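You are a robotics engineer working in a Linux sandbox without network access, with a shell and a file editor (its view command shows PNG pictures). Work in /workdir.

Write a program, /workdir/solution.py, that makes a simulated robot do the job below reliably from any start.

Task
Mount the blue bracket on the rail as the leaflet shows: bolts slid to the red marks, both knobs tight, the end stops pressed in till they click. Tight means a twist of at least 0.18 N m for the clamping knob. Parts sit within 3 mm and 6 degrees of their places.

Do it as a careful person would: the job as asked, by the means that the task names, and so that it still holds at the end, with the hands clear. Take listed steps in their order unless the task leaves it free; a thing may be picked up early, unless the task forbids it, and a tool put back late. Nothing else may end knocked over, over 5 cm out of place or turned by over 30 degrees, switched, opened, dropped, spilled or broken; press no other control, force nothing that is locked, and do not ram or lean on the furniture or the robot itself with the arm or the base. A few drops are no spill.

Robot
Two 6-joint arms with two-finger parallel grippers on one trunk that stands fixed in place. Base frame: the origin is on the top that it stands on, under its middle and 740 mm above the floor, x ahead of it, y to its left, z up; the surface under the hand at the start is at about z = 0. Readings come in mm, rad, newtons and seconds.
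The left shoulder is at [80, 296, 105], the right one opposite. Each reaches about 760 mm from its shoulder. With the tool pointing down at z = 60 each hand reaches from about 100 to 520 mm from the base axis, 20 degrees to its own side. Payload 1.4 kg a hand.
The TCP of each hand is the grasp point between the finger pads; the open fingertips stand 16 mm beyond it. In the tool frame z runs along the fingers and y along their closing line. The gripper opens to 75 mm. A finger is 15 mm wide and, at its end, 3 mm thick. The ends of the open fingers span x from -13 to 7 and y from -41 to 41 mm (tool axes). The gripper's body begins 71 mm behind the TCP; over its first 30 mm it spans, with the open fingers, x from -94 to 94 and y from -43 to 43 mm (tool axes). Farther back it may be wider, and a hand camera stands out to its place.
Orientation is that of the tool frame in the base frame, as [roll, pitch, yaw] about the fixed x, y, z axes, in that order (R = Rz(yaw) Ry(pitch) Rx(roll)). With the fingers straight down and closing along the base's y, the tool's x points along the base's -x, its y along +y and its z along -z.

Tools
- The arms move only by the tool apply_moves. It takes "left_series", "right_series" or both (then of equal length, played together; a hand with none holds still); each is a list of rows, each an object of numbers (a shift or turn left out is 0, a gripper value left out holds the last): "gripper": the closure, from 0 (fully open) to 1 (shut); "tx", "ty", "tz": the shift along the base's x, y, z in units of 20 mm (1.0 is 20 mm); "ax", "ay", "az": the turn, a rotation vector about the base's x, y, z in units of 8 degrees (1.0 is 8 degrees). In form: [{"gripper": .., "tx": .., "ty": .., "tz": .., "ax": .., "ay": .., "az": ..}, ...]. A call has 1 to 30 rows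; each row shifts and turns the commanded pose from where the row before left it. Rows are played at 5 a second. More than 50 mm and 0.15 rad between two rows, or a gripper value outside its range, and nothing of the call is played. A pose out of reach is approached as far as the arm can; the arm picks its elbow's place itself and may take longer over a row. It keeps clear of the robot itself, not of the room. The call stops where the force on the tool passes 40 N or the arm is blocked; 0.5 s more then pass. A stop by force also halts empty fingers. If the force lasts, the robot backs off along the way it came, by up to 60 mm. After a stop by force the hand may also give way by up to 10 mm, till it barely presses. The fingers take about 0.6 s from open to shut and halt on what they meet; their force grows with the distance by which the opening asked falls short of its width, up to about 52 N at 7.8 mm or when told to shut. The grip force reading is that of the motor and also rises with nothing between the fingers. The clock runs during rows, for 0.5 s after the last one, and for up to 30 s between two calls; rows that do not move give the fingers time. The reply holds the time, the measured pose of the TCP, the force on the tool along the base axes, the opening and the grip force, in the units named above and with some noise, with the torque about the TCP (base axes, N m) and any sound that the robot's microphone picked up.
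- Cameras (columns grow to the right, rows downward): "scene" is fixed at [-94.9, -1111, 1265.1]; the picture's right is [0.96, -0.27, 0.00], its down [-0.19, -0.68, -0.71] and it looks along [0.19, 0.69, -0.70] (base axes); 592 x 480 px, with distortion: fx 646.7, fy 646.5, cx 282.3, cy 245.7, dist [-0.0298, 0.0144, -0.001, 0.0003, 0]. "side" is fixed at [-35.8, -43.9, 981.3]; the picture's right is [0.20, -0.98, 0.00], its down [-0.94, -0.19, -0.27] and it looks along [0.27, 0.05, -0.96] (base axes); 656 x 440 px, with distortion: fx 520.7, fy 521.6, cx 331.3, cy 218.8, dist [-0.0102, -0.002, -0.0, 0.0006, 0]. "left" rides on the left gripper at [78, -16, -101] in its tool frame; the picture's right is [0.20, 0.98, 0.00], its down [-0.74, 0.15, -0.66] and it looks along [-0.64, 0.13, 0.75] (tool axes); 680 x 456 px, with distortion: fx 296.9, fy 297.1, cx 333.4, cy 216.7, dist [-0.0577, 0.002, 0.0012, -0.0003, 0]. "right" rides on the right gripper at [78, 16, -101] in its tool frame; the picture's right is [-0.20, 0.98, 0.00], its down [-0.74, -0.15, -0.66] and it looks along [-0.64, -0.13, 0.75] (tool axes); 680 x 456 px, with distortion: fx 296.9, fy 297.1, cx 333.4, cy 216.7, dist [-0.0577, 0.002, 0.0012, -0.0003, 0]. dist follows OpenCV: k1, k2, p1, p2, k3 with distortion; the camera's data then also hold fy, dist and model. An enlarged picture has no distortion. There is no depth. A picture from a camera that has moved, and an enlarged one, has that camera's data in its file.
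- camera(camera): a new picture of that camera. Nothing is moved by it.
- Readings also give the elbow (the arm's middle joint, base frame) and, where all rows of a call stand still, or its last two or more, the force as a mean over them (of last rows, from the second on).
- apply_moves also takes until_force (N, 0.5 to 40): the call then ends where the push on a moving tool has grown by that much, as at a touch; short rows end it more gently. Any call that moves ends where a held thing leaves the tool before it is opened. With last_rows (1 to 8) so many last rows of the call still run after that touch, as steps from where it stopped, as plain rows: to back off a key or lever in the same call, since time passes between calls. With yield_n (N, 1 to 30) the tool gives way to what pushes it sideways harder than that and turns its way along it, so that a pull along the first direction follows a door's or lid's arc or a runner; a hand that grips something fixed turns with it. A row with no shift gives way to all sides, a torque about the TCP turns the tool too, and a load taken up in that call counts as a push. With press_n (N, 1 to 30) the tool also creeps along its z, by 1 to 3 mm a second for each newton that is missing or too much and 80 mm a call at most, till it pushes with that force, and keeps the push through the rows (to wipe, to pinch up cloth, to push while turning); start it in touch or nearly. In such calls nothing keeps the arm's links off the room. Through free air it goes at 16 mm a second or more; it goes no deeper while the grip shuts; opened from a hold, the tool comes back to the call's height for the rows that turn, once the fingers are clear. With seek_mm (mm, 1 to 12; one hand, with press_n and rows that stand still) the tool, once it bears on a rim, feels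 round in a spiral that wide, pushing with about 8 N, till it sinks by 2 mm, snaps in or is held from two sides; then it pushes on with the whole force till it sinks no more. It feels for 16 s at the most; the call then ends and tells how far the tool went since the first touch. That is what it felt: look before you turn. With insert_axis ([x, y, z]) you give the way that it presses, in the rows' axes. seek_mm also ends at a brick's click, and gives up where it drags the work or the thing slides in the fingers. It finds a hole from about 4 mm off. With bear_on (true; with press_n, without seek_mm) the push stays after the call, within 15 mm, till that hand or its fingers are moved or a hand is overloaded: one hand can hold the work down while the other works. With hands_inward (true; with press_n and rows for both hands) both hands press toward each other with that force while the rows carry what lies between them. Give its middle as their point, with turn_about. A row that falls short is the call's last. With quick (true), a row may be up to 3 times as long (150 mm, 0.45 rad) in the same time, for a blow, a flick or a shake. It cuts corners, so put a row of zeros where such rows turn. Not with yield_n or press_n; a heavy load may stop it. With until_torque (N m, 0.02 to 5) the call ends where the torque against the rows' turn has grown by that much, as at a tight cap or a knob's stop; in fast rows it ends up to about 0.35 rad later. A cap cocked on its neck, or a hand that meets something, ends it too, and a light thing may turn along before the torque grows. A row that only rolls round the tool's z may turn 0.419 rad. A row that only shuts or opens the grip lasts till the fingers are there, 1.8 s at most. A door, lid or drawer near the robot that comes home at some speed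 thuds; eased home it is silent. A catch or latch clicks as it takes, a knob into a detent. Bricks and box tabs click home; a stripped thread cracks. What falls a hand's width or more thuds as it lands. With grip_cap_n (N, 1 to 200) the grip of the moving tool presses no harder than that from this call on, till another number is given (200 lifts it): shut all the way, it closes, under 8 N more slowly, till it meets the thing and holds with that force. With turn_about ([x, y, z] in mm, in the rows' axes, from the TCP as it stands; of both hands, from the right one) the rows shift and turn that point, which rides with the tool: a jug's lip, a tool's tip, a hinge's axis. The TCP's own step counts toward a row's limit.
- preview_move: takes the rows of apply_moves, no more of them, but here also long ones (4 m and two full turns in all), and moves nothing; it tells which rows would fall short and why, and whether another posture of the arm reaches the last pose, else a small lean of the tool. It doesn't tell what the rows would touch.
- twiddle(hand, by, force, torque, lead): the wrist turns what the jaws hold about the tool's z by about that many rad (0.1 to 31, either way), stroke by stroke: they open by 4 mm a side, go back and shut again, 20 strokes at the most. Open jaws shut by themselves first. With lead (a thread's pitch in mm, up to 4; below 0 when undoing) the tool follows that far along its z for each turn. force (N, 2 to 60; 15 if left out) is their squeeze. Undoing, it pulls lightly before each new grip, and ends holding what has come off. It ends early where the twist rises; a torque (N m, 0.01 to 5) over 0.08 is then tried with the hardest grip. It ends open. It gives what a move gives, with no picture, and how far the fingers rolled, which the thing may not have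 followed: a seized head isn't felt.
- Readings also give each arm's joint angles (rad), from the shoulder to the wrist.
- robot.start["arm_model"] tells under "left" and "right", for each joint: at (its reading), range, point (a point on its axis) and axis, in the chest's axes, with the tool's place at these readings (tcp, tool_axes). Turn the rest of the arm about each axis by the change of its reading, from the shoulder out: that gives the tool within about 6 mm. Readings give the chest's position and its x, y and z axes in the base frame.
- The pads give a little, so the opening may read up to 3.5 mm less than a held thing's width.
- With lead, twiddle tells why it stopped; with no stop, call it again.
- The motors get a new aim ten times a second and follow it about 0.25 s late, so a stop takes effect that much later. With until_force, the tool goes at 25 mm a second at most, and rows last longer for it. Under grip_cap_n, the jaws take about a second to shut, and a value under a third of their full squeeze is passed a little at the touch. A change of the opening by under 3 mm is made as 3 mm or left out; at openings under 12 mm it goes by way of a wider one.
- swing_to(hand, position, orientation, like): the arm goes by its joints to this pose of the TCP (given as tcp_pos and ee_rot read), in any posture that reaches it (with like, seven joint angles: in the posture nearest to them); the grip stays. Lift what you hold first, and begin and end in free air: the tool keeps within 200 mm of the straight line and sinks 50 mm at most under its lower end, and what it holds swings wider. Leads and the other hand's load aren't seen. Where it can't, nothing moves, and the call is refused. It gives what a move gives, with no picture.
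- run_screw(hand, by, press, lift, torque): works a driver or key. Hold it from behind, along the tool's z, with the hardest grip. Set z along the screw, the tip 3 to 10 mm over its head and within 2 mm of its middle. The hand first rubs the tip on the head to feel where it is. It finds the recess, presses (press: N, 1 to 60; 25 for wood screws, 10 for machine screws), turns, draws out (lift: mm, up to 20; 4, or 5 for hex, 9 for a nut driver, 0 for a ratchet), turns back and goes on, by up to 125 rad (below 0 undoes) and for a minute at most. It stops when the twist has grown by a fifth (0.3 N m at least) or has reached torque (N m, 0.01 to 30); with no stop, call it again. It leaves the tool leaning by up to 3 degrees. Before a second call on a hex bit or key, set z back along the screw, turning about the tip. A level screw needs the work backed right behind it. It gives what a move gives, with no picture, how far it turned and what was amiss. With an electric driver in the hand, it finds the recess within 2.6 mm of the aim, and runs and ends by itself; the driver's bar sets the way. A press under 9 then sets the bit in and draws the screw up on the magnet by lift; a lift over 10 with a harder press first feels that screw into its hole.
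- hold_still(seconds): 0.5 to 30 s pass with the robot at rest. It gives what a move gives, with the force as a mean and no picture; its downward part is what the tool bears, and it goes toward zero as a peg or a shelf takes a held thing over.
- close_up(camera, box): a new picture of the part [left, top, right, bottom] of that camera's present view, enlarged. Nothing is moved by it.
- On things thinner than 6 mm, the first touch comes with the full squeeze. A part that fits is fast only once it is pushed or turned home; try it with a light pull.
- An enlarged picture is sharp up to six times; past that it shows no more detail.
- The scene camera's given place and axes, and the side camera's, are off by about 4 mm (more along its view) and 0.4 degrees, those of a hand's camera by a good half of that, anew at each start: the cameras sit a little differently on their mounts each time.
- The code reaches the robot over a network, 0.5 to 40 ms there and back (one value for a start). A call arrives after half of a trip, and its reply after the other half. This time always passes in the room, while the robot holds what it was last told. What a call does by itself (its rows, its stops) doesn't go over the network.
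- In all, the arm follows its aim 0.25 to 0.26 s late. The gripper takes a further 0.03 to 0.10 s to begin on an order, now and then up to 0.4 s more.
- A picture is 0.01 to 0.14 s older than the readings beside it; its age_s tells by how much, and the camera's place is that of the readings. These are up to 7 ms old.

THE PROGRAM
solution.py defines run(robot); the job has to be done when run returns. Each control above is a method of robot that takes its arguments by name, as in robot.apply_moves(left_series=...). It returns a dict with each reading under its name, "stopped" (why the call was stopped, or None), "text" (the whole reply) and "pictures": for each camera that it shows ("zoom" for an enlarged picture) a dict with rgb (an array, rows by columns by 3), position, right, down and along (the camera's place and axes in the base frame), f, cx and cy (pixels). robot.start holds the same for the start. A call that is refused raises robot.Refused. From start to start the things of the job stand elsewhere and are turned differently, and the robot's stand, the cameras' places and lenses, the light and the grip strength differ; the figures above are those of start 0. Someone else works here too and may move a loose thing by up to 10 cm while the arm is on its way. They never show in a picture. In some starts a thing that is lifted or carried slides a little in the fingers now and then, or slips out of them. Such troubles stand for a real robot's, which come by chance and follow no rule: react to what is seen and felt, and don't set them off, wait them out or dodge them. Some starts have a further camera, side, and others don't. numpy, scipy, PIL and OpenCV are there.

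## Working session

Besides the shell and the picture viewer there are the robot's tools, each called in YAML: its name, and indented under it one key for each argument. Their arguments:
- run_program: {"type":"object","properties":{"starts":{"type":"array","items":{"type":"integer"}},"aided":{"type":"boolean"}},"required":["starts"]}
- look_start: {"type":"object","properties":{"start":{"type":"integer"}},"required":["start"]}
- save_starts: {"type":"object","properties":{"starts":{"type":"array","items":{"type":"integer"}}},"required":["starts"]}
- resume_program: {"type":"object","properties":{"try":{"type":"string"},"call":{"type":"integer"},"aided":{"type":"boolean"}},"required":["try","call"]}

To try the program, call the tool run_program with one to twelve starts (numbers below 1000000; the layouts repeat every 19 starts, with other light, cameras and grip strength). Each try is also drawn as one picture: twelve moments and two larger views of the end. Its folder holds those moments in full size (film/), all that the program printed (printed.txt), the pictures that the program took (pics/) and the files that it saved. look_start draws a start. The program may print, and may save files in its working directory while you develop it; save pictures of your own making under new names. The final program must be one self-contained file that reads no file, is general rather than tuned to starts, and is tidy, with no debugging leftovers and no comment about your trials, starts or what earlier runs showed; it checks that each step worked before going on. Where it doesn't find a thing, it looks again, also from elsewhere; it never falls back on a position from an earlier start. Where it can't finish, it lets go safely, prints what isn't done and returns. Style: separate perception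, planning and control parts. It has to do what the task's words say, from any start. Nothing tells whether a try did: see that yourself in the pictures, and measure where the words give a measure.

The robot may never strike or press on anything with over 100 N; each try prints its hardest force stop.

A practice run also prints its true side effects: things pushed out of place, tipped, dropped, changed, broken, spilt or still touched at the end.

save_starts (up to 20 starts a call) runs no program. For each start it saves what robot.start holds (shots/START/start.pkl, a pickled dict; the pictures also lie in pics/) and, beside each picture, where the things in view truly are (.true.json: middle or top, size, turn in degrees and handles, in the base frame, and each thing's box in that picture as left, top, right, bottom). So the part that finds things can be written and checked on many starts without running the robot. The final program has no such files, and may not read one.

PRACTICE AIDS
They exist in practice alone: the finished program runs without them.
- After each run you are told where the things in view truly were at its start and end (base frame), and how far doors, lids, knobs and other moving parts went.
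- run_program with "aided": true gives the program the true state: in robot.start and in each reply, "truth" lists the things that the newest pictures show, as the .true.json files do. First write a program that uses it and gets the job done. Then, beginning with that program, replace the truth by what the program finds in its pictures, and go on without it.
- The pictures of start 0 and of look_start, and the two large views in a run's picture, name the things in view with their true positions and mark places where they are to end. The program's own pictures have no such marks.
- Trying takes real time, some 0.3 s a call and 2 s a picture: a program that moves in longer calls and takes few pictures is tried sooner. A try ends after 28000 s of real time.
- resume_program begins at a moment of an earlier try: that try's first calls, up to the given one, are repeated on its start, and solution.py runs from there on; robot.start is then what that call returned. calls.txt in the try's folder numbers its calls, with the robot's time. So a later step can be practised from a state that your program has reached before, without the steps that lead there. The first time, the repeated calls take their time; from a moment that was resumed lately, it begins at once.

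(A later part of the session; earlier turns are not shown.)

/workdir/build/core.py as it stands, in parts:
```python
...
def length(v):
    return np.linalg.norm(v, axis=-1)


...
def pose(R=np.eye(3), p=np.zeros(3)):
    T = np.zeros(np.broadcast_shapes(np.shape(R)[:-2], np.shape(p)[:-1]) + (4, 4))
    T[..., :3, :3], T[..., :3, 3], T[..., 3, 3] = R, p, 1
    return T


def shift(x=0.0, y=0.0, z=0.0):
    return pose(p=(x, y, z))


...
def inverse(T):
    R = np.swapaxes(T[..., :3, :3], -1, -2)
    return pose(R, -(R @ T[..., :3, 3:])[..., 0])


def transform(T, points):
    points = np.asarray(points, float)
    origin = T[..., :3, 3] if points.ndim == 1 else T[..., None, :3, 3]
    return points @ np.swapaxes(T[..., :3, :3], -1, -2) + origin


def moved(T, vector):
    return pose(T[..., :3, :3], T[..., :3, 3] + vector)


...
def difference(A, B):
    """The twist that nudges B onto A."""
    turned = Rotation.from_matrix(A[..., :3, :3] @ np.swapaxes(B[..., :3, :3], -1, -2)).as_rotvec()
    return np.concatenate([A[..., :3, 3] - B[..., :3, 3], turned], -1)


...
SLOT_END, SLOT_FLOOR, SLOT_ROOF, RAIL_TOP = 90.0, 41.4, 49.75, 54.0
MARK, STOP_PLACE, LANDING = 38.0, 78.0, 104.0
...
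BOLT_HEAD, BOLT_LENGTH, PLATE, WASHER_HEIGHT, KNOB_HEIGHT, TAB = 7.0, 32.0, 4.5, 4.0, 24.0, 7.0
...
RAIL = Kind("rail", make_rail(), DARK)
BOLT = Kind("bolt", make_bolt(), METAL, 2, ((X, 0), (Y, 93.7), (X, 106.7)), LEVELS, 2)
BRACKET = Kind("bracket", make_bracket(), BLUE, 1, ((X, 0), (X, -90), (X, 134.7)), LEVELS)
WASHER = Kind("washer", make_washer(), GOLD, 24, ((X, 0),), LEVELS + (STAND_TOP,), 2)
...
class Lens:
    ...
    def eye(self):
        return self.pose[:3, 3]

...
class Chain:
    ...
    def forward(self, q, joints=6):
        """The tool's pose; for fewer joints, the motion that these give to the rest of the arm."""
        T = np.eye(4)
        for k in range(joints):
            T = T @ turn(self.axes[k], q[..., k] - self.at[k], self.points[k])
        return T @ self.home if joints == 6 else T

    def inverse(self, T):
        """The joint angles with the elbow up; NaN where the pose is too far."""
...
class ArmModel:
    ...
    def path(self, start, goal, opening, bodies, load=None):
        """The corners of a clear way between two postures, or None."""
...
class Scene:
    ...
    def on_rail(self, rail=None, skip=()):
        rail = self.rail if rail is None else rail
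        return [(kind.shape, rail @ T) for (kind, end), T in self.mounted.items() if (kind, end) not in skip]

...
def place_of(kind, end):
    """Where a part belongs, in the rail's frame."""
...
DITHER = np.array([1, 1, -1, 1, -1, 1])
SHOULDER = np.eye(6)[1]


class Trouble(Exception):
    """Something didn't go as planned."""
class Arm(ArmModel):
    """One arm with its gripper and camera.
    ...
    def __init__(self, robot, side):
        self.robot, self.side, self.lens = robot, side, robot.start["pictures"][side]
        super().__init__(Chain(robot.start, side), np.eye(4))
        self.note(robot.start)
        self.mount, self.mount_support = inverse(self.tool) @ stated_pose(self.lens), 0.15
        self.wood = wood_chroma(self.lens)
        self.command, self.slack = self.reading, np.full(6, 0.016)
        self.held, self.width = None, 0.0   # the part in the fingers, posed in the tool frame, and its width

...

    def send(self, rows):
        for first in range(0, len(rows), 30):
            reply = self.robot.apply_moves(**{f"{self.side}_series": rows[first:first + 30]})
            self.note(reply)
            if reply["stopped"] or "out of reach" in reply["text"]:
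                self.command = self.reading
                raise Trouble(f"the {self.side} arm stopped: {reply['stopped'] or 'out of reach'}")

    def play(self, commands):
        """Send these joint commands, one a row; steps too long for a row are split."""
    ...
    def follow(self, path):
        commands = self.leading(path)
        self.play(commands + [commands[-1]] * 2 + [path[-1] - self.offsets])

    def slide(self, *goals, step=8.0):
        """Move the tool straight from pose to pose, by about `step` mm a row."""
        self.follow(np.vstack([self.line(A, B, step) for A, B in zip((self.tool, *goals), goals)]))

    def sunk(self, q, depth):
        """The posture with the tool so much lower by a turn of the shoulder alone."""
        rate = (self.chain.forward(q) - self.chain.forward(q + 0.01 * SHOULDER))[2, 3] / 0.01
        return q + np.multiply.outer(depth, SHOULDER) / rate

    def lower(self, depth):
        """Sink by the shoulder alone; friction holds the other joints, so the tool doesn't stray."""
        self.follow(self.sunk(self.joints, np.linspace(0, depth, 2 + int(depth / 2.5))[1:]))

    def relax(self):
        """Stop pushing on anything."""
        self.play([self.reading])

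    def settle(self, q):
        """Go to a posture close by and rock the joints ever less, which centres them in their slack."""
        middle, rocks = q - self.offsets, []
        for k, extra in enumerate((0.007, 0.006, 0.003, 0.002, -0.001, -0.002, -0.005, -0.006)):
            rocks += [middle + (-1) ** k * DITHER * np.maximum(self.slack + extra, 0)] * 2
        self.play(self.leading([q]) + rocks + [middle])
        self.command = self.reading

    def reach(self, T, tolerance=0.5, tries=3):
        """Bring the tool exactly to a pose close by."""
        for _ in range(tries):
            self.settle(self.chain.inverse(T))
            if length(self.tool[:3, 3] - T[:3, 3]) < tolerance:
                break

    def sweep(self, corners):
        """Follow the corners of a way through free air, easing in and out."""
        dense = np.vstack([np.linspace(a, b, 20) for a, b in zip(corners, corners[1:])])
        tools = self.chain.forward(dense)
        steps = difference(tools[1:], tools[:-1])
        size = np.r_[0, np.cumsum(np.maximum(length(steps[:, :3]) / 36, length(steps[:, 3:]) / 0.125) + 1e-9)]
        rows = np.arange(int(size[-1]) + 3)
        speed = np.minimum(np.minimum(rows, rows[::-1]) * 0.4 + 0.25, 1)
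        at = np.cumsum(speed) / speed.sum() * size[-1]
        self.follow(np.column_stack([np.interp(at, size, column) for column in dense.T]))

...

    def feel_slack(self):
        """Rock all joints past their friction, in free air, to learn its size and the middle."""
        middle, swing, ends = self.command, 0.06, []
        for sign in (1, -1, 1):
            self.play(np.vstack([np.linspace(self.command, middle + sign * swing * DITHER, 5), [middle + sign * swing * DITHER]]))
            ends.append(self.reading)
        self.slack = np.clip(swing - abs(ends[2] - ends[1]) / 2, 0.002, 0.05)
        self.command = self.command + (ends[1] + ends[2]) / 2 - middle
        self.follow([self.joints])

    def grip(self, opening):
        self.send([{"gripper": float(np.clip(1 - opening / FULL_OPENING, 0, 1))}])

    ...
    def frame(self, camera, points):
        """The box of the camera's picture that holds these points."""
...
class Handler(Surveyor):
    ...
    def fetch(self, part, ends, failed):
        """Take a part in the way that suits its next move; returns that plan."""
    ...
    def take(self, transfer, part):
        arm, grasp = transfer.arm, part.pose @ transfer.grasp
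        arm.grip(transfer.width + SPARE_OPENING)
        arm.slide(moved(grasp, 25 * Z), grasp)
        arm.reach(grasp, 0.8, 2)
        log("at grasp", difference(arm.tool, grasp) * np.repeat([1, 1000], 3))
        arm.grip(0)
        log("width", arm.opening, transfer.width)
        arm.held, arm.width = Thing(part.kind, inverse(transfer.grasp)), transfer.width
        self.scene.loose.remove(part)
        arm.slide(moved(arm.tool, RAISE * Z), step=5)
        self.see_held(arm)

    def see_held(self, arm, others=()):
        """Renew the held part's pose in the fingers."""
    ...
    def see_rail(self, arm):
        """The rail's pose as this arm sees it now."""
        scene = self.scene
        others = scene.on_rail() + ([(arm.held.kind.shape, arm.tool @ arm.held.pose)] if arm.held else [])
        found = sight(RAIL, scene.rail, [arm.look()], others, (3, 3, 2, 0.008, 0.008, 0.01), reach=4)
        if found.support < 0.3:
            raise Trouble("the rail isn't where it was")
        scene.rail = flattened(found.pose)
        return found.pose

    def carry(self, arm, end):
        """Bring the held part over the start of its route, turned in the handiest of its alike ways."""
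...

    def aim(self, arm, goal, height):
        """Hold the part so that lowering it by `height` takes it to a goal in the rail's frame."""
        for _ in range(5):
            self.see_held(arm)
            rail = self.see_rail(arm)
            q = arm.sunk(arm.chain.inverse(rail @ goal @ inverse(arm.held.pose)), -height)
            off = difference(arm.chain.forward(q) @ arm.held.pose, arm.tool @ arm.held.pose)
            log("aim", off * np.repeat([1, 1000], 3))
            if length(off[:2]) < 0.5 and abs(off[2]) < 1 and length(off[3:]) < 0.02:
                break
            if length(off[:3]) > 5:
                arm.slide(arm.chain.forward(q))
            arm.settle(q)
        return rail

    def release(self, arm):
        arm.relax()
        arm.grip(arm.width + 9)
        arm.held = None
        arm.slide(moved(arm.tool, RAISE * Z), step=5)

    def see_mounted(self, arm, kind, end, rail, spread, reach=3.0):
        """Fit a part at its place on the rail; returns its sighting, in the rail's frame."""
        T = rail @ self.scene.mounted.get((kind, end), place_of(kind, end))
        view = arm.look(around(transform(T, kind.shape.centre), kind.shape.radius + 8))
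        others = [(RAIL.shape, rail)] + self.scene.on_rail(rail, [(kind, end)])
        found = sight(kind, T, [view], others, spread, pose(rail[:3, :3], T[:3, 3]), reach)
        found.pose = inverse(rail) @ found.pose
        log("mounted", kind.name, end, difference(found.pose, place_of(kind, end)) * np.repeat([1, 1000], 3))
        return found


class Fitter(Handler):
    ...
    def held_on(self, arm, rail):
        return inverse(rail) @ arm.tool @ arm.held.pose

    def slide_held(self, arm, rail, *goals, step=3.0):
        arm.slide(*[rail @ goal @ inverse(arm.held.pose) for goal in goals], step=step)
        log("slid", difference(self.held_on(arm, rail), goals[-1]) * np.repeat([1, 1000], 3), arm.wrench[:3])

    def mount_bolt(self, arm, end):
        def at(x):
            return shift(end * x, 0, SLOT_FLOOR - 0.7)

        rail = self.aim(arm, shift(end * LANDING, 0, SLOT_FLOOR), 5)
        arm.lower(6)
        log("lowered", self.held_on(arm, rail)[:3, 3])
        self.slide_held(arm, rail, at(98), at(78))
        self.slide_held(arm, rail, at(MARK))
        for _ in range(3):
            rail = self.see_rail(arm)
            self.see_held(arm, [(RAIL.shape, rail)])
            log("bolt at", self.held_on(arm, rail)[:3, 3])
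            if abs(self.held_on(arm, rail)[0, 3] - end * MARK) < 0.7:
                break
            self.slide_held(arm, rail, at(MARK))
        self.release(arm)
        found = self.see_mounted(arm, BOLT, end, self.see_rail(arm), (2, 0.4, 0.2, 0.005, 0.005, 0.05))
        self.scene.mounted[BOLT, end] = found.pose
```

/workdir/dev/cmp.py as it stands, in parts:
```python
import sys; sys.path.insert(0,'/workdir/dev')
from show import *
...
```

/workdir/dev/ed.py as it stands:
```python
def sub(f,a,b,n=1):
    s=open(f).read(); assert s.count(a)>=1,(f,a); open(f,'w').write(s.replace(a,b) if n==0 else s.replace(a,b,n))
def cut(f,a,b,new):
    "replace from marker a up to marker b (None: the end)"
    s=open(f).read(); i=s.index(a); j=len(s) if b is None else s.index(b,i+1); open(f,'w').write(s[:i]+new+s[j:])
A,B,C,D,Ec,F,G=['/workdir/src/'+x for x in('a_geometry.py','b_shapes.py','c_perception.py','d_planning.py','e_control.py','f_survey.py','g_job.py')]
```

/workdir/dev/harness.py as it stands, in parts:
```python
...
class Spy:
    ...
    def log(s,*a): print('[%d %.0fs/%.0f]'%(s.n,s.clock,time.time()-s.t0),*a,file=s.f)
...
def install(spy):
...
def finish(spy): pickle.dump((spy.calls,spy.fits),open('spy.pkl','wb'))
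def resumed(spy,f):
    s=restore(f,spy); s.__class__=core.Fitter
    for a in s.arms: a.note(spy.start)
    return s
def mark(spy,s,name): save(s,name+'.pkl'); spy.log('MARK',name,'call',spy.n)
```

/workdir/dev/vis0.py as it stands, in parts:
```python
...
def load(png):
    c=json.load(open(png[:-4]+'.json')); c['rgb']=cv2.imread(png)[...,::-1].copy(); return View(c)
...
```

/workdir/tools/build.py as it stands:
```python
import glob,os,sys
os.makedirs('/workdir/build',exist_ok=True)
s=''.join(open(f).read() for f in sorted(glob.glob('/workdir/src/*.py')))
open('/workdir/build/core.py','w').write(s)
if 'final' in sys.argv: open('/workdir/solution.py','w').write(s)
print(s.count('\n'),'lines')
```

run_program:
  starts: [0,2,8]

```text
start 0: the program ran to its end; ended at 448 s after 124 calls; force stops 0; side effects: none; picture: runs/019_start0/film.png
truly, at the start (base frame, mm): slotted rail middle [198.0, 47.0, 27.0], turned 179.0 degrees; angle bracket middle [297.0, -205.0, 35.0], turned -90.0 degrees; short slot bolt middle [326.0, 322.0, 28.0], turned 74.0 degrees; gold washer middle [226.0, 305.0, 23.0], turned -111.0 degrees; short slot bolt middle [286.0, 302.0, 28.0], turned -78.0 degrees; gold washer middle [201.0, 239.0, 23.0], turned -111.0 degrees; clamping knob middle [209.0, -149.0, 24.0], turned -54.0 degrees; end stop middle [237.0, -315.0, 24.0], turned -90.0 degrees; clamping knob middle [236.0, -262.0, 24.0], turned 109.0 degrees; end stop middle [297.0, -315.0, 24.0], turned -90.0 degrees; rail leaflet middle [540.0, 120.0, 133.0], turned -74.0 degrees; bracket board middle [265.0, -240.0, 10.0], turned -90.0 degrees; short bolt board middle [250.0, 285.0, 12.0], turned -111.0 degrees
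truly, at the end (base frame, mm): slotted rail middle [198.0, 47.0, 27.0], turned 179.0 degrees; angle bracket middle [297.0, -205.0, 35.0], turned -90.0 degrees; short slot bolt middle [326.0, 322.0, 28.0], turned 74.0 degrees; gold washer middle [226.0, 305.0, 23.0], turned -111.0 degrees; short slot bolt middle [286.0, 302.0, 28.0], turned -78.0 degrees; gold washer middle [201.0, 239.0, 23.0], turned -111.0 degrees; clamping knob middle [209.0, -149.0, 24.0], turned -54.0 degrees; end stop middle [237.0, -315.0, 24.0], turned -90.0 degrees; clamping knob middle [236.0, -262.0, 24.0], turned 109.0 degrees; end stop middle [297.0, -315.0, 24.0], turned -90.0 degrees; rail leaflet middle [540.0, 120.0, 133.0], turned -74.0 degrees; bracket board middle [265.0, -240.0, 10.0], turned -90.0 degrees; short bolt board middle [250.0, 285.0, 12.0], turned -111.0 degrees

start 2: the program ran to its end; ended at 448 s after 124 calls; force stops 0; side effects: none; picture: runs/019_start2/film.png
truly, at the start (base frame, mm): slotted rail middle [234.0, -8.0, 27.0], turned 5.0 degrees; angle bracket middle [297.0, -205.0, 35.0], turned -90.0 degrees; short slot bolt middle [284.0, 217.0, 28.0], turned 81.0 degrees; gold washer middle [227.0, 318.0, 23.0], turned -106.0 degrees; short slot bolt middle [355.0, 305.0, 6.0], turned 163.0 degrees; gold washer middle [208.0, 250.0, 23.0], turned -106.0 degrees; clamping knob middle [142.0, -172.0, 14.0], turned -173.0 degrees; end stop middle [237.0, -315.0, 24.0], turned -90.0 degrees; clamping knob middle [207.0, -214.0, 24.0], turned -65.0 degrees; end stop middle [297.0, -315.0, 24.0], turned -90.0 degrees; short bolt board middle [253.0, 300.0, 12.0], turned -106.0 degrees; bracket board middle [265.0, -240.0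, 10.0], turned -90.0 degrees; rail leaflet middle [514.0, 116.0, 133.0], turned -96.0 degrees
truly, at the end (base frame, mm): slotted rail middle [234.0, -8.0, 27.0], turned 5.0 degrees; angle bracket middle [297.0, -205.0, 35.0], turned -90.0 degrees; short slot bolt middle [284.0, 217.0, 28.0], turned 81.0 degrees; gold washer middle [227.0, 318.0, 23.0], turned -106.0 degrees; short slot bolt middle [355.0, 305.0, 6.0], turned 163.0 degrees; gold washer middle [208.0, 250.0, 23.0], turned -106.0 degrees; clamping knob middle [142.0, -172.0, 14.0], turned -173.0 degrees; end stop middle [237.0, -315.0, 24.0], turned -90.0 degrees; clamping knob middle [207.0, -214.0, 24.0], turned -65.0 degrees; end stop middle [297.0, -315.0, 24.0], turned -90.0 degrees; short bolt board middle [253.0, 300.0, 12.0], turned -106.0 degrees; bracket board middle [265.0, -240.0, 10.0], turned -90.0 degrees; rail leaflet middle [514.0, 116.0, 133.0], turned -96.0 degrees

start 8: the program ran to its end; ended at 448 s after 124 calls; force stops 0; side effects: none; picture: runs/019_start8/film.png
truly, at the start (base frame, mm): slotted rail middle [242.0, 42.0, 27.0], turned 176.0 degrees; angle bracket middle [296.0, -122.0, 35.0], turned -91.0 degrees; short slot bolt middle [312.0, 478.0, 28.0], turned -96.0 degrees; gold washer middle [263.0, 389.0, 23.0], turned -70.0 degrees; short slot bolt middle [310.0, 433.0, 28.0], turned 7.0 degrees; gold washer middle [287.0, 323.0, 23.0], turned -70.0 degrees; clamping knob middle [154.0, -60.0, 12.0], turned 53.0 degrees; end stop middle [233.0, -231.0, 24.0], turned -91.0 degrees; clamping knob middle [223.0, -155.0, 24.0], turned -91.0 degrees; end stop middle [345.0, -232.0, 7.0], turned -6.0 degrees; short bolt board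 middle [295.0, 390.0, 12.0], turned -70.0 degrees; rail leaflet middle [531.0, 122.0, 133.0], turned -88.0 degrees; bracket board middle [263.0, -157.0, 10.0], turned -91.0 degrees; blue cloth middle [135.0, -582.0, 20.0], its own corners [[141.0, -462.0, 1.0], [179.0, -574.0, 3.0], [58.0, -640.0, 1.0], [79.0, -515.0, 1.0]], 29% lying open
truly, at the end (base frame, mm): slotted rail middle [242.0, 42.0, 27.0], turned 176.0 degrees; angle bracket middle [296.0, -122.0, 35.0], turned -91.0 degrees; short slot bolt middle [312.0, 478.0, 28.0], turned -96.0 degrees; gold washer middle [263.0, 389.0, 23.0], turned -70.0 degrees; short slot bolt middle [310.0, 433.0, 28.0], turned 7.0 degrees; gold washer middle [287.0, 323.0, 23.0], turned -70.0 degrees; clamping knob middle [154.0, -60.0, 12.0], turned 53.0 degrees; end stop middle [233.0, -231.0, 24.0], turned -91.0 degrees; clamping knob middle [223.0, -155.0, 24.0], turned -91.0 degrees; end stop middle [345.0, -232.0, 7.0], turned -6.0 degrees; short bolt board middle [295.0, 390.0, 12.0], turned -70.0 degrees; rail leaflet middle [531.0, 122.0, 133.0], turned -88.0 degrees; bracket board middle [263.0, -157.0, 10.0], turned -91.0 degrees; blue cloth middle [135.0, -582.0, 20.0], its own corners [[141.0, -462.0, 1.0], [179.0, -574.0, 3.0], [58.0, -640.0, 1.0], [79.0, -515.0, 1.0]], 29% lying open
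```

```bash
cd /workdir && for s in 0 2 8; do echo == $s; cut -d' ' -f3- runs/019_start$s/dev.log; done
```

```text
== 0
left slack [ 3.5 20.2 11.5  9.2 16.5 10.4]
left slack [ 8.5 21.7 20.4 13.1 12.7 14.3]
ramp 0.06 5 [ 3.7 16.4 14.8 16.4 21.8 17.2] [11.7 23.5 22.2 19.7 18.5 20.1] [ 5.7  9.1  9.6 15.2 19.2 17.3]
ramp 0.06 20 [ 4.8 12.   8.6  7.7 15.1 12.4] [ 8.3 26.5 22.7 16.8 13.7 12.7] [ 3.3  8.8  6.5  6.5 15.4 10.9]
ramp 0.035 3 [ 6.6 14.4 15.2 16.4 16.3 18. ] [ 7.4 21.9 19.3 16.4 16.9 15.8] [ 2.6 13.8  4.5  9.  19.8 17. ]
ramp 0.035 14 [ 7.5 16.9  9.5  8.3 14.  16.9] [12.9 27.2 27.7 21.9  8.7 12.2] [ 3.8 16.3 14.5  7.7 17.4 11.3]
lin14x2   q mean [-1.2 -4.   4.3 -2.9 -1.4  0.6] sd [1.6 1.4 2.9 1.9 0.9 1.4] tcp mean [-0.2  0.3  0. ] sd [0.5, 0.39, 0.54]
lin8x2    q mean [-3.5 -4.3  8.  -5.5 -2.2 -1.4] sd [1.1 2.6 3.2 1.2 1.4 1.5] tcp mean [ 0.1  0.9 -0.8] sd [0.35, 0.52, 0.46]
prop28x1  q mean [-2.2 -3.4 11.5 -5.7 -3.2  2.3] sd [3.1 2.7 3.2 0.8 2.2 2.7] tcp mean [-0.8  0.9 -1.7] sd [0.89, 0.52, 0.27]
prop14x1  q mean [-2.4  1.2  3.2 -2.1 -4.3  0.6] sd [2.  2.5 5.2 1.9 2.1 3.1] tcp mean [-0.1  0.  -0.9] sd [0.74, 1.05, 0.66]
side      q mean [-2.5 -5.   1.   0.2  0.1  1.8] sd [1.3 3.  3.2 2.  1.3 1.7] tcp mean [0.2 0.7 1. ] sd [0.31, 0.43, 0.34]
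right slack [ 5.7 20.8 16.9 14.2 13.4 15.3]
right slack [ 8.1 23.4 20.1 14.2 14.6 14.1]
ramp 0.06 5 [ 7.  13.7  7.4 14.5 17.7 19.3] [ 8.3 24.7 21.3 17.5 13.6 18.2] [ 4.2 24.2 19.  17.4 19.1 16.6]
ramp 0.06 20 [ 7.4 19.6 14.3 12.4 15.8 13.8] [ 4.6 19.4 14.5 14.2 16.9  8.3] [ 4.  18.6 15.7 13.  16.7 13.3]
ramp 0.035 3 [ 5.2 23.9 24.  18.9 15.5 17.4] [ 2.6 18.6 16.6 20.  14.8 13. ] [10.  17.6 15.1 16.9 17.5 24.2]
ramp 0.035 14 [ 9.1 15.7  9.9  7.8 13.4 16.3] [10.7 26.2 26.1 18.7  9.6 13.2] [ 8.7 19.7 10.7 10.  13.1 14. ]
lin14x2   q mean [-0.4 -2.9  5.3 -4.  -1.5  0.8] sd [1.2 1.6 1.6 0.8 0.6 1.6] tcp mean [-0.3 -0.2 -0.4] sd [0.54, 0.41, 0.27]
lin8x2    q mean [-0.1 -0.5  1.  -2.2 -1.6  2.4] sd [1.4 2.5 3.4 2.6 1.  1.5] tcp mean [-0.1  0.4 -0.2] sd [0.34, 0.57, 0.38]
prop28x1  q mean [-0.5  4.7 -1.1 -1.5 -1.8  4.1] sd [2.  3.4 2.8 1.4 2.6 2.2] tcp mean [ 0.1  0.7 -1.2] sd [0.63, 0.62, 0.54]
prop14x1  q mean [-2.9  9.5 -5.4  0.4 -3.3  2.6] sd [0.7 3.5 3.7 1.7 2.4 2.8] tcp mean [ 0.9  0.9 -1.7] sd [0.36, 0.82, 0.48]
side      q mean [ -4.3   7.5 -11.2   1.6   0.    2. ] sd [1.5 1.5 2.3 1.4 2.3 2.3] tcp mean [2.3 1.1 0.1] sd [0.26, 0.44, 0.33]
== 2
left slack [ 2.  18.  10.2  6.2 13.3  8.3]
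left slack [ 6.7 18.5 20.  13.7 12.5 12.3]
ramp 0.06 5 [ 6.1 18.8 16.4  7.8 14.7 10.7] [13.4 21.1 19.2 16.2 19.4 22.1] [ 1.1 19.4 20.4 13.  15.6 12.7]
ramp 0.06 20 [ 8.1 21.4 22.2 10.  12.1 10.7] [ 7.1 17.5 15.6 11.8 13.4 13.9] [ 5.6 18.8 15.6  6.  12.1 10.2]
ramp 0.035 3 [ 4.2 19.9 24.3 15.7 16.2 15.7] [ 6.8 14.2  8.4 14.3 17.2 13.2] [ 5.  14.6 14.5 11.2 16.1 12.5]
ramp 0.035 14 [10.  18.  20.  10.5 10.4 14.5] [ 7.8 16.6 17.2 12.7 12.9 13.5] [ 7.6 26.3 24.1 10.3  8.9 10. ]
lin14x2   q mean [ 0.4  0.5  0.2 -4.1  1.2  1.5] sd [1.6 1.6 3.4 2.8 0.8 1.6] tcp mean [ 0.6 -0.7 -0.4] sd [0.42, 0.53, 0.78]
lin8x2    q mean [-0.5  3.6 -5.3 -1.2  1.8  0.4] sd [2.3 3.3 4.5 3.8 0.9 2.4] tcp mean [ 1.3 -1.   0.1] sd [0.79, 0.32, 1.28]
prop28x1  q mean [-0.5  8.3 -8.   1.6 -0.6 -0.2] sd [1.6 1.7 1.1 1.4 1.3 1.8] tcp mean [ 1.1 -1.3 -0.4] sd [0.45, 0.43, 0.49]
prop14x1  q mean [ -1.4   9.8 -11.4   5.2  -0.6  -0.5] sd [0.7 1.4 5.2 3.5 1.7 2.4] tcp mean [ 1.3 -1.1  0.1] sd [0.59, 0.27, 1.2]
side      q mean [ -0.2   7.3 -16.4   7.9  -0.3   2.8] sd [1.2 3.2 3.6 2.4 1.8 1.6] tcp mean [ 1.3 -1.7  1.9] sd [0.69, 0.46, 0.5]
right slack [ 4.9 22.5 21.  16.2 13.9 11. ]
right slack [ 6.7 15.4  4.9  5.7 14.8 10.2]
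ramp 0.06 5 [ 4.6 15.9 12.3 19.  15.8 13.9] [ 6.1 28.5 29.3 34.3 20.8 18.9] [ 0.4 26.1 20.4 18.7 17.1  9.8]
ramp 0.06 20 [ 0.5 17.9 13.5 15.1 16.1  8.9] [ 6.1 22.5 19.8 34.6 16.9 10. ] [ 5.5 18.6  7.7  9.5 13.4  6.9]
ramp 0.035 3 [ 6.6 19.6 12.4 16.8 16.4 12.8] [ 0.4 20.6 13.5  9.5 21.   6.5] [ 4.2 14.5  9.8 17.1 14.1 15.5]
ramp 0.035 14 [ 5.4 20.4 15.9 13.3 14.7  9.6] [ 7.9 23.1 18.8 12.5 16.7  9.1] [ 4.6 20.1 13.4 14.9 13.   6.9]
lin14x2   q mean [-2.1 -2.1 -1.4  5.4  1.8 -0.8] sd [2.  3.5 4.7 2.5 1.  2.4] tcp mean [ 0.2 -1.4  1.2] sd [0.9, 0.49, 0.84]
lin8x2    q mean [-1.6  1.6 -6.3  7.4  2.8 -0.7] sd [2.  1.8 3.9 2.1 1.4 1.9] tcp mean [ 0.6 -0.9  1.2] sd [0.64, 0.51, 0.84]
prop28x1  q mean [-1.5  6.5 -4.6  4.3 -0.1  0.2] sd [1.7 2.3 3.3 2.5 1.3 1.6] tcp mean [ 0.4 -0.1 -0.8] sd [0.35, 0.41, 1.01]
prop14x1  q mean [-0.8  6.1 -5.1  4.8  1.   0.8] sd [0.9 3.3 3.6 2.5 2.1 2.9] tcp mean [ 0.4 -0.1 -0.5] sd [0.49, 0.42, 0.95]
side      q mean [-1.1  1.1 -2.5  5.5  3.9 -0.7] sd [1.8 4.1 5.  3.1 1.5 1.9] tcp mean [ 0.4 -1.2  0.5] sd [0.5, 0.59, 0.43]
== 8
left slack [ 4.  23.  19.8 18.6 12.9 12. ]
left slack [ 6.  19.  17.  14.1 13.6 10.5]
ramp 0.06 5 [ 6.2 16.  14.6 19.4 15.8 20.6] [ 0.7 22.3 17.9 16.1 18.8  4. ] [ 5.7 18.3 22.6 25.2 18.2 19.1]
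ramp 0.06 20 [ 6.7 17.  15.3 16.9 16.  11. ] [ 6.  21.7 16.6 14.8 15.5  7.3] [ 7.8 15.7 13.5 16.  14.5 10.1]
ramp 0.035 3 [ 9.4 18.1 20.4 24.5 14.3 20.5] [ 9.  25.5 18.  16.9 17.6 14.2] [ 8.9 15.7 13.4 19.  13.9 22.1]
ramp 0.035 14 [ 4.8 18.7 16.2 13.6 15.4 12.1] [ 6.8 22.4 15.5 12.6 16.5  6.2] [ 6.8 12.7  8.7  8.5 13.7 14.1]
lin14x2   q mean [ 0.4 -1.3  1.  -0.1  1.7  3.5] sd [0.7 1.5 1.8 1.3 0.2 1.9] tcp mean [-0.1  0.2  0.1] sd [0.42, 0.36, 0.5]
lin8x2    q mean [ 0.8  0.1 -3.1  1.3  1.6  2.6] sd [1.3 1.4 3.3 2.2 0.4 2. ] tcp mean [ 0.2 -0.4  0.6] sd [0.46, 0.33, 0.61]
prop28x1  q mean [-0.   2.9 -1.   3.6 -0.7  2.9] sd [1.2 2.7 2.6 1.7 1.2 2.9] tcp mean [-0.5  0.2 -0.3] sd [0.33, 0.55, 0.81]
prop14x1  q mean [ 0.9  1.5 -5.3  2.7 -1.5  4.1] sd [1.8 2.5 2.9 2.3 1.9 2.4] tcp mean [-0.1 -0.9  0.9] sd [0.72, 0.65, 0.94]
side      q mean [-0.7 -5.1  4.7 -0.7 -1.2  2.1] sd [1.1 2.3 2.1 1.5 1.6 2.5] tcp mean [-0.7  0.7  0.3] sd [0.4, 0.35, 0.35]
right slack [ 7.4 22.1 17.5 12.1 13.5 12. ]
right slack [ 8.9 19.8 18.2 14.4 14.5 12. ]
ramp 0.06 5 [ 7.  22.5 23.9 22.7 13.3 20.4] [ 6.7 15.9 12.4 15.8 21.7 15.3] [ 7.8 22.3 19.7 20.1 11.5 12.3]
ramp 0.06 20 [ 9.7 25.  19.2 15.1 12.3 11.2] [ 5.9 15.4 13.6 13.4 17.6 10.6] [ 8.  25.1 24.1 17.2 11.4 10.5]
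ramp 0.035 3 [13.6 26.1 26.1 22.6 11.8 22.9] [ 3.8 11.7  5.9 12.2 20.8 13. ] [ 8.1 23.9 25.7 20.1 13.5 12.4]
ramp 0.035 14 [ 8.4 25.9 21.7 17.1  9.9  7.7] [ 4.1 17.1 16.5 15.2 17.3 11.4] [13.9 27.8 22.  15.9  6.5 13.3]
lin14x2   q mean [ 4.4  2.6 -1.9  1.3  4.7  3.3] sd [0.7 1.8 2.9 1.8 0.9 1.6] tcp mean [-0.5  0.5 -0.3] sd [0.25, 0.43, 0.63]
lin8x2    q mean [ 4.2  5.  -1.7  1.4  4.3  3.4] sd [1.7 2.7 2.2 1.6 0.9 0.9] tcp mean [-0.5  0.6 -1. ] sd [0.61, 0.48, 0.6]
prop28x1  q mean [ 3.5  7.4 -2.8  2.5  2.6  4.1] sd [1.7 1.7 1.1 0.6 2.3 1.4] tcp mean [-0.6  0.6 -1.4] sd [0.45, 0.34, 0.5]
prop14x1  q mean [ 4.5  8.4 -4.   2.3  2.2  2.7] sd [1.6 2.  4.8 2.9 2.  1.8] tcp mean [-0.6  1.1 -1.5] sd [0.32, 0.54, 0.87]
side      q mean [ 2.3  6.7 -8.6  4.9  4.8  2.3] sd [1.2 2.6 3.1 1.8 1.8 1.9] tcp mean [0.5 0.8 0.1] sd [0.19, 0.38, 0.36]
```

```bash
cd /workdir
cat > tmp/e.py <<'EOF'
import sys; sys.path.insert(0,'/workdir/dev')
from ed import *
cut(Ec,'    def settle(self, q):','    def sweep(','''    def reach(self, q, tolerance=0.5, tries=6):
        """Go exactly to a posture close by: come to it from one side, again and again, and learn the error."""
        ramp = [-self.slack - 0.012] * 3 + [self.slack - rest for rest in (0.012, 0.009, 0.006, 0.003, 0, 0, 0)]
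        if not np.isfinite(q).all():
            raise Trouble(f"the pose is out of the {self.side} arm's reach")
        for k in range(tries):
            middle = q - self.offsets - self.bias
            self.play([*(middle + DITHER * ramp), middle])
            self.bias = np.clip(self.bias + (self.joints - q) * max(0.85 / (1 + k), 0.35), -0.025, 0.025)
            off = (self.tool - self.chain.forward(q))[:3, 3]
            log("    reach", np.round(off, 2).tolist(), self.bias * 1000)
            if max(length(off[:2]), abs(off[2]) / 2) < tolerance * (1 + 0.1 * k):
                break

''')
sub(Ec,"self.command, self.slack = self.reading, np.full(6, 0.016)","self.command, self.slack, self.bias = self.reading, SLACK, np.zeros(6)")
sub(Ec,"SHOULDER = np.eye(6)[1]","SHOULDER = np.eye(6)[1]\nSLACK = np.array([7, 20, 17, 15, 15, 13]) / 1000   # how far arms of this kind typically trail")
cut(Ec,'    def lower(self, depth):','    def relax(','''    def lower(self, depth):
        """Sink by the shoulder alone; friction holds the other joints, so the tool doesn't stray."""
        self.follow(self.sunk(self.joints, np.linspace(0, depth, 2 + int(abs(depth) / 2.5))[1:]))

''')
cut(Ec,'    def feel_slack(self):','    def grip(','''    def feel_slack(self):
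        """Rock all joints past their friction, in free air, to learn its size and the middle."""
        middle, swings, ends = self.command, np.array([0.045, -0.04, 0.05, -0.05, 0.04, -0.045]), []
        for swing in swings:
            self.play(np.linspace(self.command, middle + swing * DITHER, 7)[1:])
            ends.append(self.command - self.reading)
        self.slack = (SLACK + np.clip(DITHER * (np.sign(swings) @ ends) / len(swings), 0, 0.06)) / 2
        self.command = self.command - np.mean(ends, 0)
        self.follow([self.joints])

''')
sub(G,"arm.reach(grasp, 0.8, 2)","arm.reach(arm.chain.inverse(grasp), 0.9, 4)")
cut(G,'    def aim(self, arm, goal, height):','    def release(','''    def aim(self, arm, goal, height, tolerance):
        """Hold the part so that lowering it by `height` takes it to a goal in the rail's frame."""
        for k in range(6):
            self.see_held(arm)
            rail = self.see_rail(arm)
            q = arm.sunk(arm.chain.inverse(rail @ goal @ inverse(arm.held.pose)), -height)
            off = difference(arm.chain.forward(q) @ arm.held.pose, arm.tool @ arm.held.pose)
            log("aim", off * np.repeat([1, 1000], 3))
            if max(length(off[:2]), abs(off[2]) / 2, 30 * length(off[3:])) < tolerance * (1 + 0.1 * k):
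                return rail
            if length(off[:3]) > 5:
                arm.slide(arm.chain.forward(q))
            arm.reach(q, 0.8 * tolerance)
        raise Trouble(f"the {arm.held.kind.name} can't be held steady over its place")

''')
sub(G,"shift(end * LANDING, 0, SLOT_FLOOR), 5)","shift(end * LANDING, 0, SLOT_FLOOR), 5, 1.0)")
open(G,'a').write('''
    def enter(self, arm, mouth, tolerance):
        """Lower the held part past the pose where it meets what it fits on; returns the rail's pose."""
        for k in range(7):
            aside = (k > 1) * 1.2 * np.array([np.cos(2.5 * k), np.sin(2.5 * k), 0])
            rail = self.aim(arm, moved(mouth, aside - 2 * Z), 6, tolerance)
            arm.lower(12)
            log("entered", self.held_on(arm, rail)[:3, 3] - mouth[:3, 3])
            if self.held_on(arm, rail)[2, 3] < mouth[2, 3] - 4:
                return rail
            arm.lower(-8)
        raise Trouble(f"the {arm.held.kind.name} doesn't go on")

    def bolt_tip(self, arm, end):
        rail = self.see_rail(arm)
        found = self.see_mounted(arm, BOLT, end, rail, (2, 0.4, 0.2, 0.005, 0.005, 0.02))
        self.scene.mounted[BOLT, end] = found.pose
        return transform(found.pose, (0, 0, BOLT_LENGTH))

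    def mount_bracket(self, arm, end):
        place = place_of(BRACKET, end)
        rail = self.enter(arm, shift(z=SLOT_FLOOR + BOLT_LENGTH), 0.8)
        self.slide_held(arm, rail, moved(place, 3 * Z))
        rail = self.aim(arm, place, 3, 0.8)
        arm.lower(5)
        log("lowered", self.held_on(arm, rail)[:3, 3])
        self.release(arm)
        found = self.see_mounted(arm, BRACKET, end, self.see_rail(arm), (2, 1, 0.5, 0.01, 0.01, 0.03))
        self.scene.mounted[BRACKET, end] = found.pose

    def mount_washer(self, arm, end):
        self.enter(arm, pose(p=self.bolt_tip(arm, end)), 0.5)
        self.release(arm)
        found = self.see_mounted(arm, WASHER, end, self.see_rail(arm), (2, 1, 1, 0.02, 0.02, 0.01))
        self.scene.mounted[WASHER, end] = found.pose
''')
sub(G,"others = [(RAIL.shape, rail)] + self.scene.on_rail(rail, [(kind, end)])","others = [(RAIL.shape, rail)] + self.scene.on_rail(rail, [(kind, end)]) + arm.load()")
sub(G,"scene.on_rail() + ([(arm.held.kind.shape, arm.tool @ arm.held.pose)] if arm.held else [])","scene.on_rail() + arm.load()")
sub(Ec,"    def send(self, rows):",'''    def load(self):
        """The bodies that the hand holds."""
        return [(self.held.kind.shape, self.tool @ self.held.pose)] if self.held else []

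    def send(self, rows):''')
EOF
python tmp/e.py && python tools/build.py && cat > solution.py <<'EOF'
import sys; sys.path.insert(0,'/workdir/dev')
from harness import *
from core import *
def run(robot):
    spy=Spy(robot,195); install(spy)
    try:
        s=resumed(spy,'/workdir/runs/018_start0/bolt0.pkl')
        for a in s.arms: a.bias=np.zeros(6); a.feel_slack(); spy.log(a.slack*1000)
        part=[p for p in s.scene.loose if p.kind is BRACKET][0]
        t=s.fetch(part,[0],[]); s.carry(t.arm,t.end); s.mount_bracket(t.arm,t.end); mark(spy,s,'bracket')
        ends=[-1,1]
        for part in [p for p in s.scene.loose if p.kind is WASHER]:
            t=s.fetch(part,ends,[]); s.carry(t.arm,t.end); s.mount_washer(t.arm,t.end); ends.remove(t.end); mark(spy,s,'washer%d'%len(ends))
    except Exception: spy.log(traceback.format_exc())
    finish(spy)
EOF
```

```text
1653 lines
```

resume_program:
  try: "018_start0"
  call: 195

```text
start 0: the program ran to its end; ended at 450 s after 58 calls; force stops 0; side effects: none; picture: runs/020_start0/film.png
truly, at the start (base frame, mm): slotted rail middle [198.0, 47.0, 27.0], turned 179.0 degrees; angle bracket middle [297.0, -205.0, 35.0], turned -90.0 degrees; short slot bolt middle [326.0, 322.0, 28.0], turned 74.0 degrees; gold washer middle [226.0, 305.0, 23.0], turned -111.0 degrees; short slot bolt middle [286.0, 302.0, 28.0], turned -78.0 degrees; gold washer middle [201.0, 239.0, 23.0], turned -111.0 degrees; clamping knob middle [209.0, -149.0, 24.0], turned -54.0 degrees; end stop middle [237.0, -315.0, 24.0], turned -90.0 degrees; clamping knob middle [236.0, -262.0, 24.0], turned 109.0 degrees; end stop middle [297.0, -315.0, 24.0], turned -90.0 degrees; rail leaflet middle [540.0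, 120.0, 133.0], turned -74.0 degrees; bracket board middle [265.0, -240.0, 10.0], turned -90.0 degrees; short bolt board middle [250.0, 285.0, 12.0], turned -111.0 degrees
truly, at the end (base frame, mm): slotted rail middle [198.0, 47.0, 27.0], turned 179.0 degrees; angle bracket middle [196.0, 42.0, 77.0], turned 179.0 degrees; short slot bolt middle [159.0, 47.0, 58.0], turned -1.0 degrees; gold washer middle [226.0, 305.0, 23.0], turned -111.0 degrees; short slot bolt middle [237.0, 46.0, 58.0], turned 179.0 degrees; gold washer middle [201.0, 239.0, 23.0], turned -111.0 degrees; clamping knob middle [209.0, -149.0, 24.0], turned -54.0 degrees; end stop middle [237.0, -315.0, 24.0], turned -90.0 degrees; clamping knob middle [236.0, -262.0, 24.0], turned 109.0 degrees; end stop middle [297.0, -315.0, 24.0], turned -90.0 degrees; bracket board middle [265.0, -240.0, 10.0], turned -90.0 degrees; short bolt board middle [250.0, 285.0, 12.0], turned -111.0 degrees; rail leaflet middle [540.0, 120.0, 133.0], turned -74.0 degrees
```

```bash
cd /workdir && cat runs/020_start0/dev.log | cut -c1-170
```

```text
[202 354s/10] [ 7.4 20.4 17.8 14.9 15.  13.8]
[209 366s/20] [ 6.3 17.  17.8 17.1 16.  13.6]
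[209 366s/20] plan bracket right 2.1 end 0 lean 7 [ 322.4 -206.9   92.5] None
[214 380s/31]     sight BRACKET pic 214 sup 0.56 col 0.93 strain 0.2 score 0.93 [ 298.1 -207.7   37.8] tilt 0.9 0.0s
[214 380s/31]     locate BRACKET pic 214 sup 0.57 col 0.93 strain 0.4 score 0.94 [ 298.1 -207.7   37.7] tilt 0.9 0.3s
[214 380s/31]     settled BRACKET pic 214 sup 0.53 col 0.87 strain 0.5 score 0.88 [ 297.6 -208.1   35.8] tilt 0.1 0.0s
[214 380s/31] plan bracket right 0.6 end 0 lean 8 [ 320.9 -208.3   91.8] None
[217 387s/36]     reach [-0.96, -0.27, -0.15] [ 2.7 -0.5 -0.6  4.8  5.6  4.9]
[218 389s/38]     reach [0.32, 0.07, 0.72] [ 3.1  0.3 -3.   7.   6.3  4.2]
[218 389s/38] at grasp [ 0.3  0.1  0.7 -1.6  1.2  2.5]
[219 390s/40] width 4.8 5.0
[221 393s/47]     sight BRACKET pic 221 sup 0.59 col 0.91 strain 2.4 score 0.95 [ 294.6 -210.    73. ] tilt 1.8 0.0s
[221 393s/47] held [  0.6  -0.4  -1.1  -1.6 -10.1  -1.1]
[224 404s/62]     sight BRACKET pic 224 sup 0.54 col 0.85 strain 0.3 score 0.88 [195.1  35.  108.2] tilt 3.2 0.0s
[224 404s/62] held [ 0.3  0.2 -0.3 -2.7 -0.2 -1.7]
[225 404s/63]     sight RAIL pic 225 sup 0.51 col 0.80 strain 0.5 score 0.83 [199.5  46.8  27.6] tilt 0.2 0.0s
[225 404s/63] aim [  5.3   7.6  -6.5  51.2 -45.1  -0.3]
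[227 408s/70]     reach [1.21, -3.4, -4.91] [-6.8  5.8  3.2  9.6 -4.1 -1.3]
[228 411s/74]     reach [-3.85, -1.52, -5.21] [ -6.8  10.1   3.8  14.1 -13.1  -3.4]
[229 414s/78]     reach [-3.5, -2.44, -4.2] [ -6.3  11.6   6.   17.1 -18.   -4.2]
[230 416s/82]     reach [-2.32, -1.18, -2.93] [ -5.5  12.7   7.8  18.1 -20.5  -4.2]
[231 419s/86]     reach [-1.48, -2.07, -1.63] [ -6.   11.6  10.5  18.7 -23.5  -4.3]
[232 422s/90]     reach [-0.7, -1.58, -0.14] [ -6.3  10.8  11.1  20.5 -24.8  -4.3]
[233 422s/91]     sight BRACKET pic 233 sup 0.51 col 0.85 strain 0.1 score 0.85 [198.6  39.7 101.5] tilt 0.6 0.0s
[233 422s/91] held [ 0.2  0.  -0.2 -0.7  5.9  0.3]
[234 422s/91]     sight RAIL pic 234 sup 0.51 col 0.82 strain 0.1 score 0.84 [199.1  46.3  27.6] tilt 0.1 0.0s
[234 422s/91] aim [ 0.3  1.2 -0.   8.   0.1  1.3]
[235 425s/95]     reach [-1.39, 0.43, -0.36] [ -3.1  13.4   8.6  23.2 -25.    0. ]
[236 428s/99]     reach [-0.66, -1.08, -0.3] [ -2.6  11.8  11.   22.9 -24.8   0.6]
[237 430s/103]     reach [-0.55, -0.78, 0.27] [ -2.4   9.7  13.2  21.8 -25.    0.6]
[238 433s/106]     reach [-0.55, 0.03, 0.6] [ -2.    9.7  12.3  23.1 -25.    0.4]
[239 433s/107]     sight BRACKET pic 239 sup 0.52 col 0.85 strain 0.0 score 0.86 [198.2  40.8 101.9] tilt 1.0 0.0s
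[239 433s/107] held [-0.   0.   0.1 -0.5  1.4  0.3]
[240 433s/108]     sight RAIL pic 240 sup 0.51 col 0.83 strain 0.2 score 0.84 [198.8  46.9  27.7] tilt 0.1 0.0s
[240 433s/108] aim [ 0.3  0.5 -0.4  1.6  0.1 -0.5]
[241 436s/112] entered [  3.3   2.3 -11.1]
[242 438s/116] slid [  3.5   1.8  -2.9  10.7 -15.2   2.7] [ 0.3  0.  -0.5]
[243 438s/116]     sight BRACKET pic 243 sup 0.46 col 0.84 strain 0.1 score 0.80 [195.6  39.6  77.9] tilt 1.1 0.0s
[243 438s/116] held [ 0.2 -0.  -0.1  0.7 -2.1  0.2]
[244 438s/117]     sight RAIL pic 244 sup 0.42 col 0.83 strain 0.8 score 0.75 [198.6  46.1  26.7] tilt 0.4 0.1s
[244 438s/117] aim [  3.3   1.6   2.1  12.4 -18.6  -0.7]
[245 440s/122]     reach [-1.96, 0.13, -1.29] [  0.9  12.1  12.3  24.9 -25.    2.2]
[246 443s/125]     reach [0.45, 0.22, 0.18] [ -0.5  11.3  12.7  24.  -25.    0.2]
[247 443s/126]     sight BRACKET pic 247 sup 0.47 col 0.86 strain 0.1 score 0.81 [198.9  41.   80.5] tilt 0.3 0.0s
[247 443s/126] held [ 0.1  0.1 -0.3 -1.4  1.4 -1. ]
[248 443s/127]     sight RAIL pic 248 sup 0.44 col 0.84 strain 0.4 score 0.78 [198.3  46.5  26.8] tilt 0.3 0.1s
[248 443s/127] aim [-0.6  0.2 -0.6 -0.7 -1.5 -1.2]
[249 445s/130] lowered [ 1.8  0.2 55.4]
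[253 450s/135]     sight RAIL pic 253 sup 0.25 col 0.36 strain 0.5 score 0.39 [199.3  45.5  27.1] tilt 0.2 0.0s
[253 450s/135] Traceback (most recent call last):
  File "solution.py", line 10, in run
    t=s.fetch(part,[0],[]); s.carry(t.arm,t.end); s.mount_bracket(t.arm,t.end); mark(spy,s,'bracket')
                                                  ~~~~~~~~~~~~~~~^^^^^^^^^^^^^
  File "/workdir/build/core.py", line 1646, in mount_bracket
    found = self.see_mounted(arm, BRACKET, end, self.see_rail(arm), (2, 1, 0.5, 0.01, 0.01, 0.03))
                                                ~~~~~~~~~~~~~^^^^^
  File "/workdir/build/core.py", line 1544, in see_rail
    raise Trouble("the rail isn't where it was")
core.Trouble: the rail isn't where it was
```

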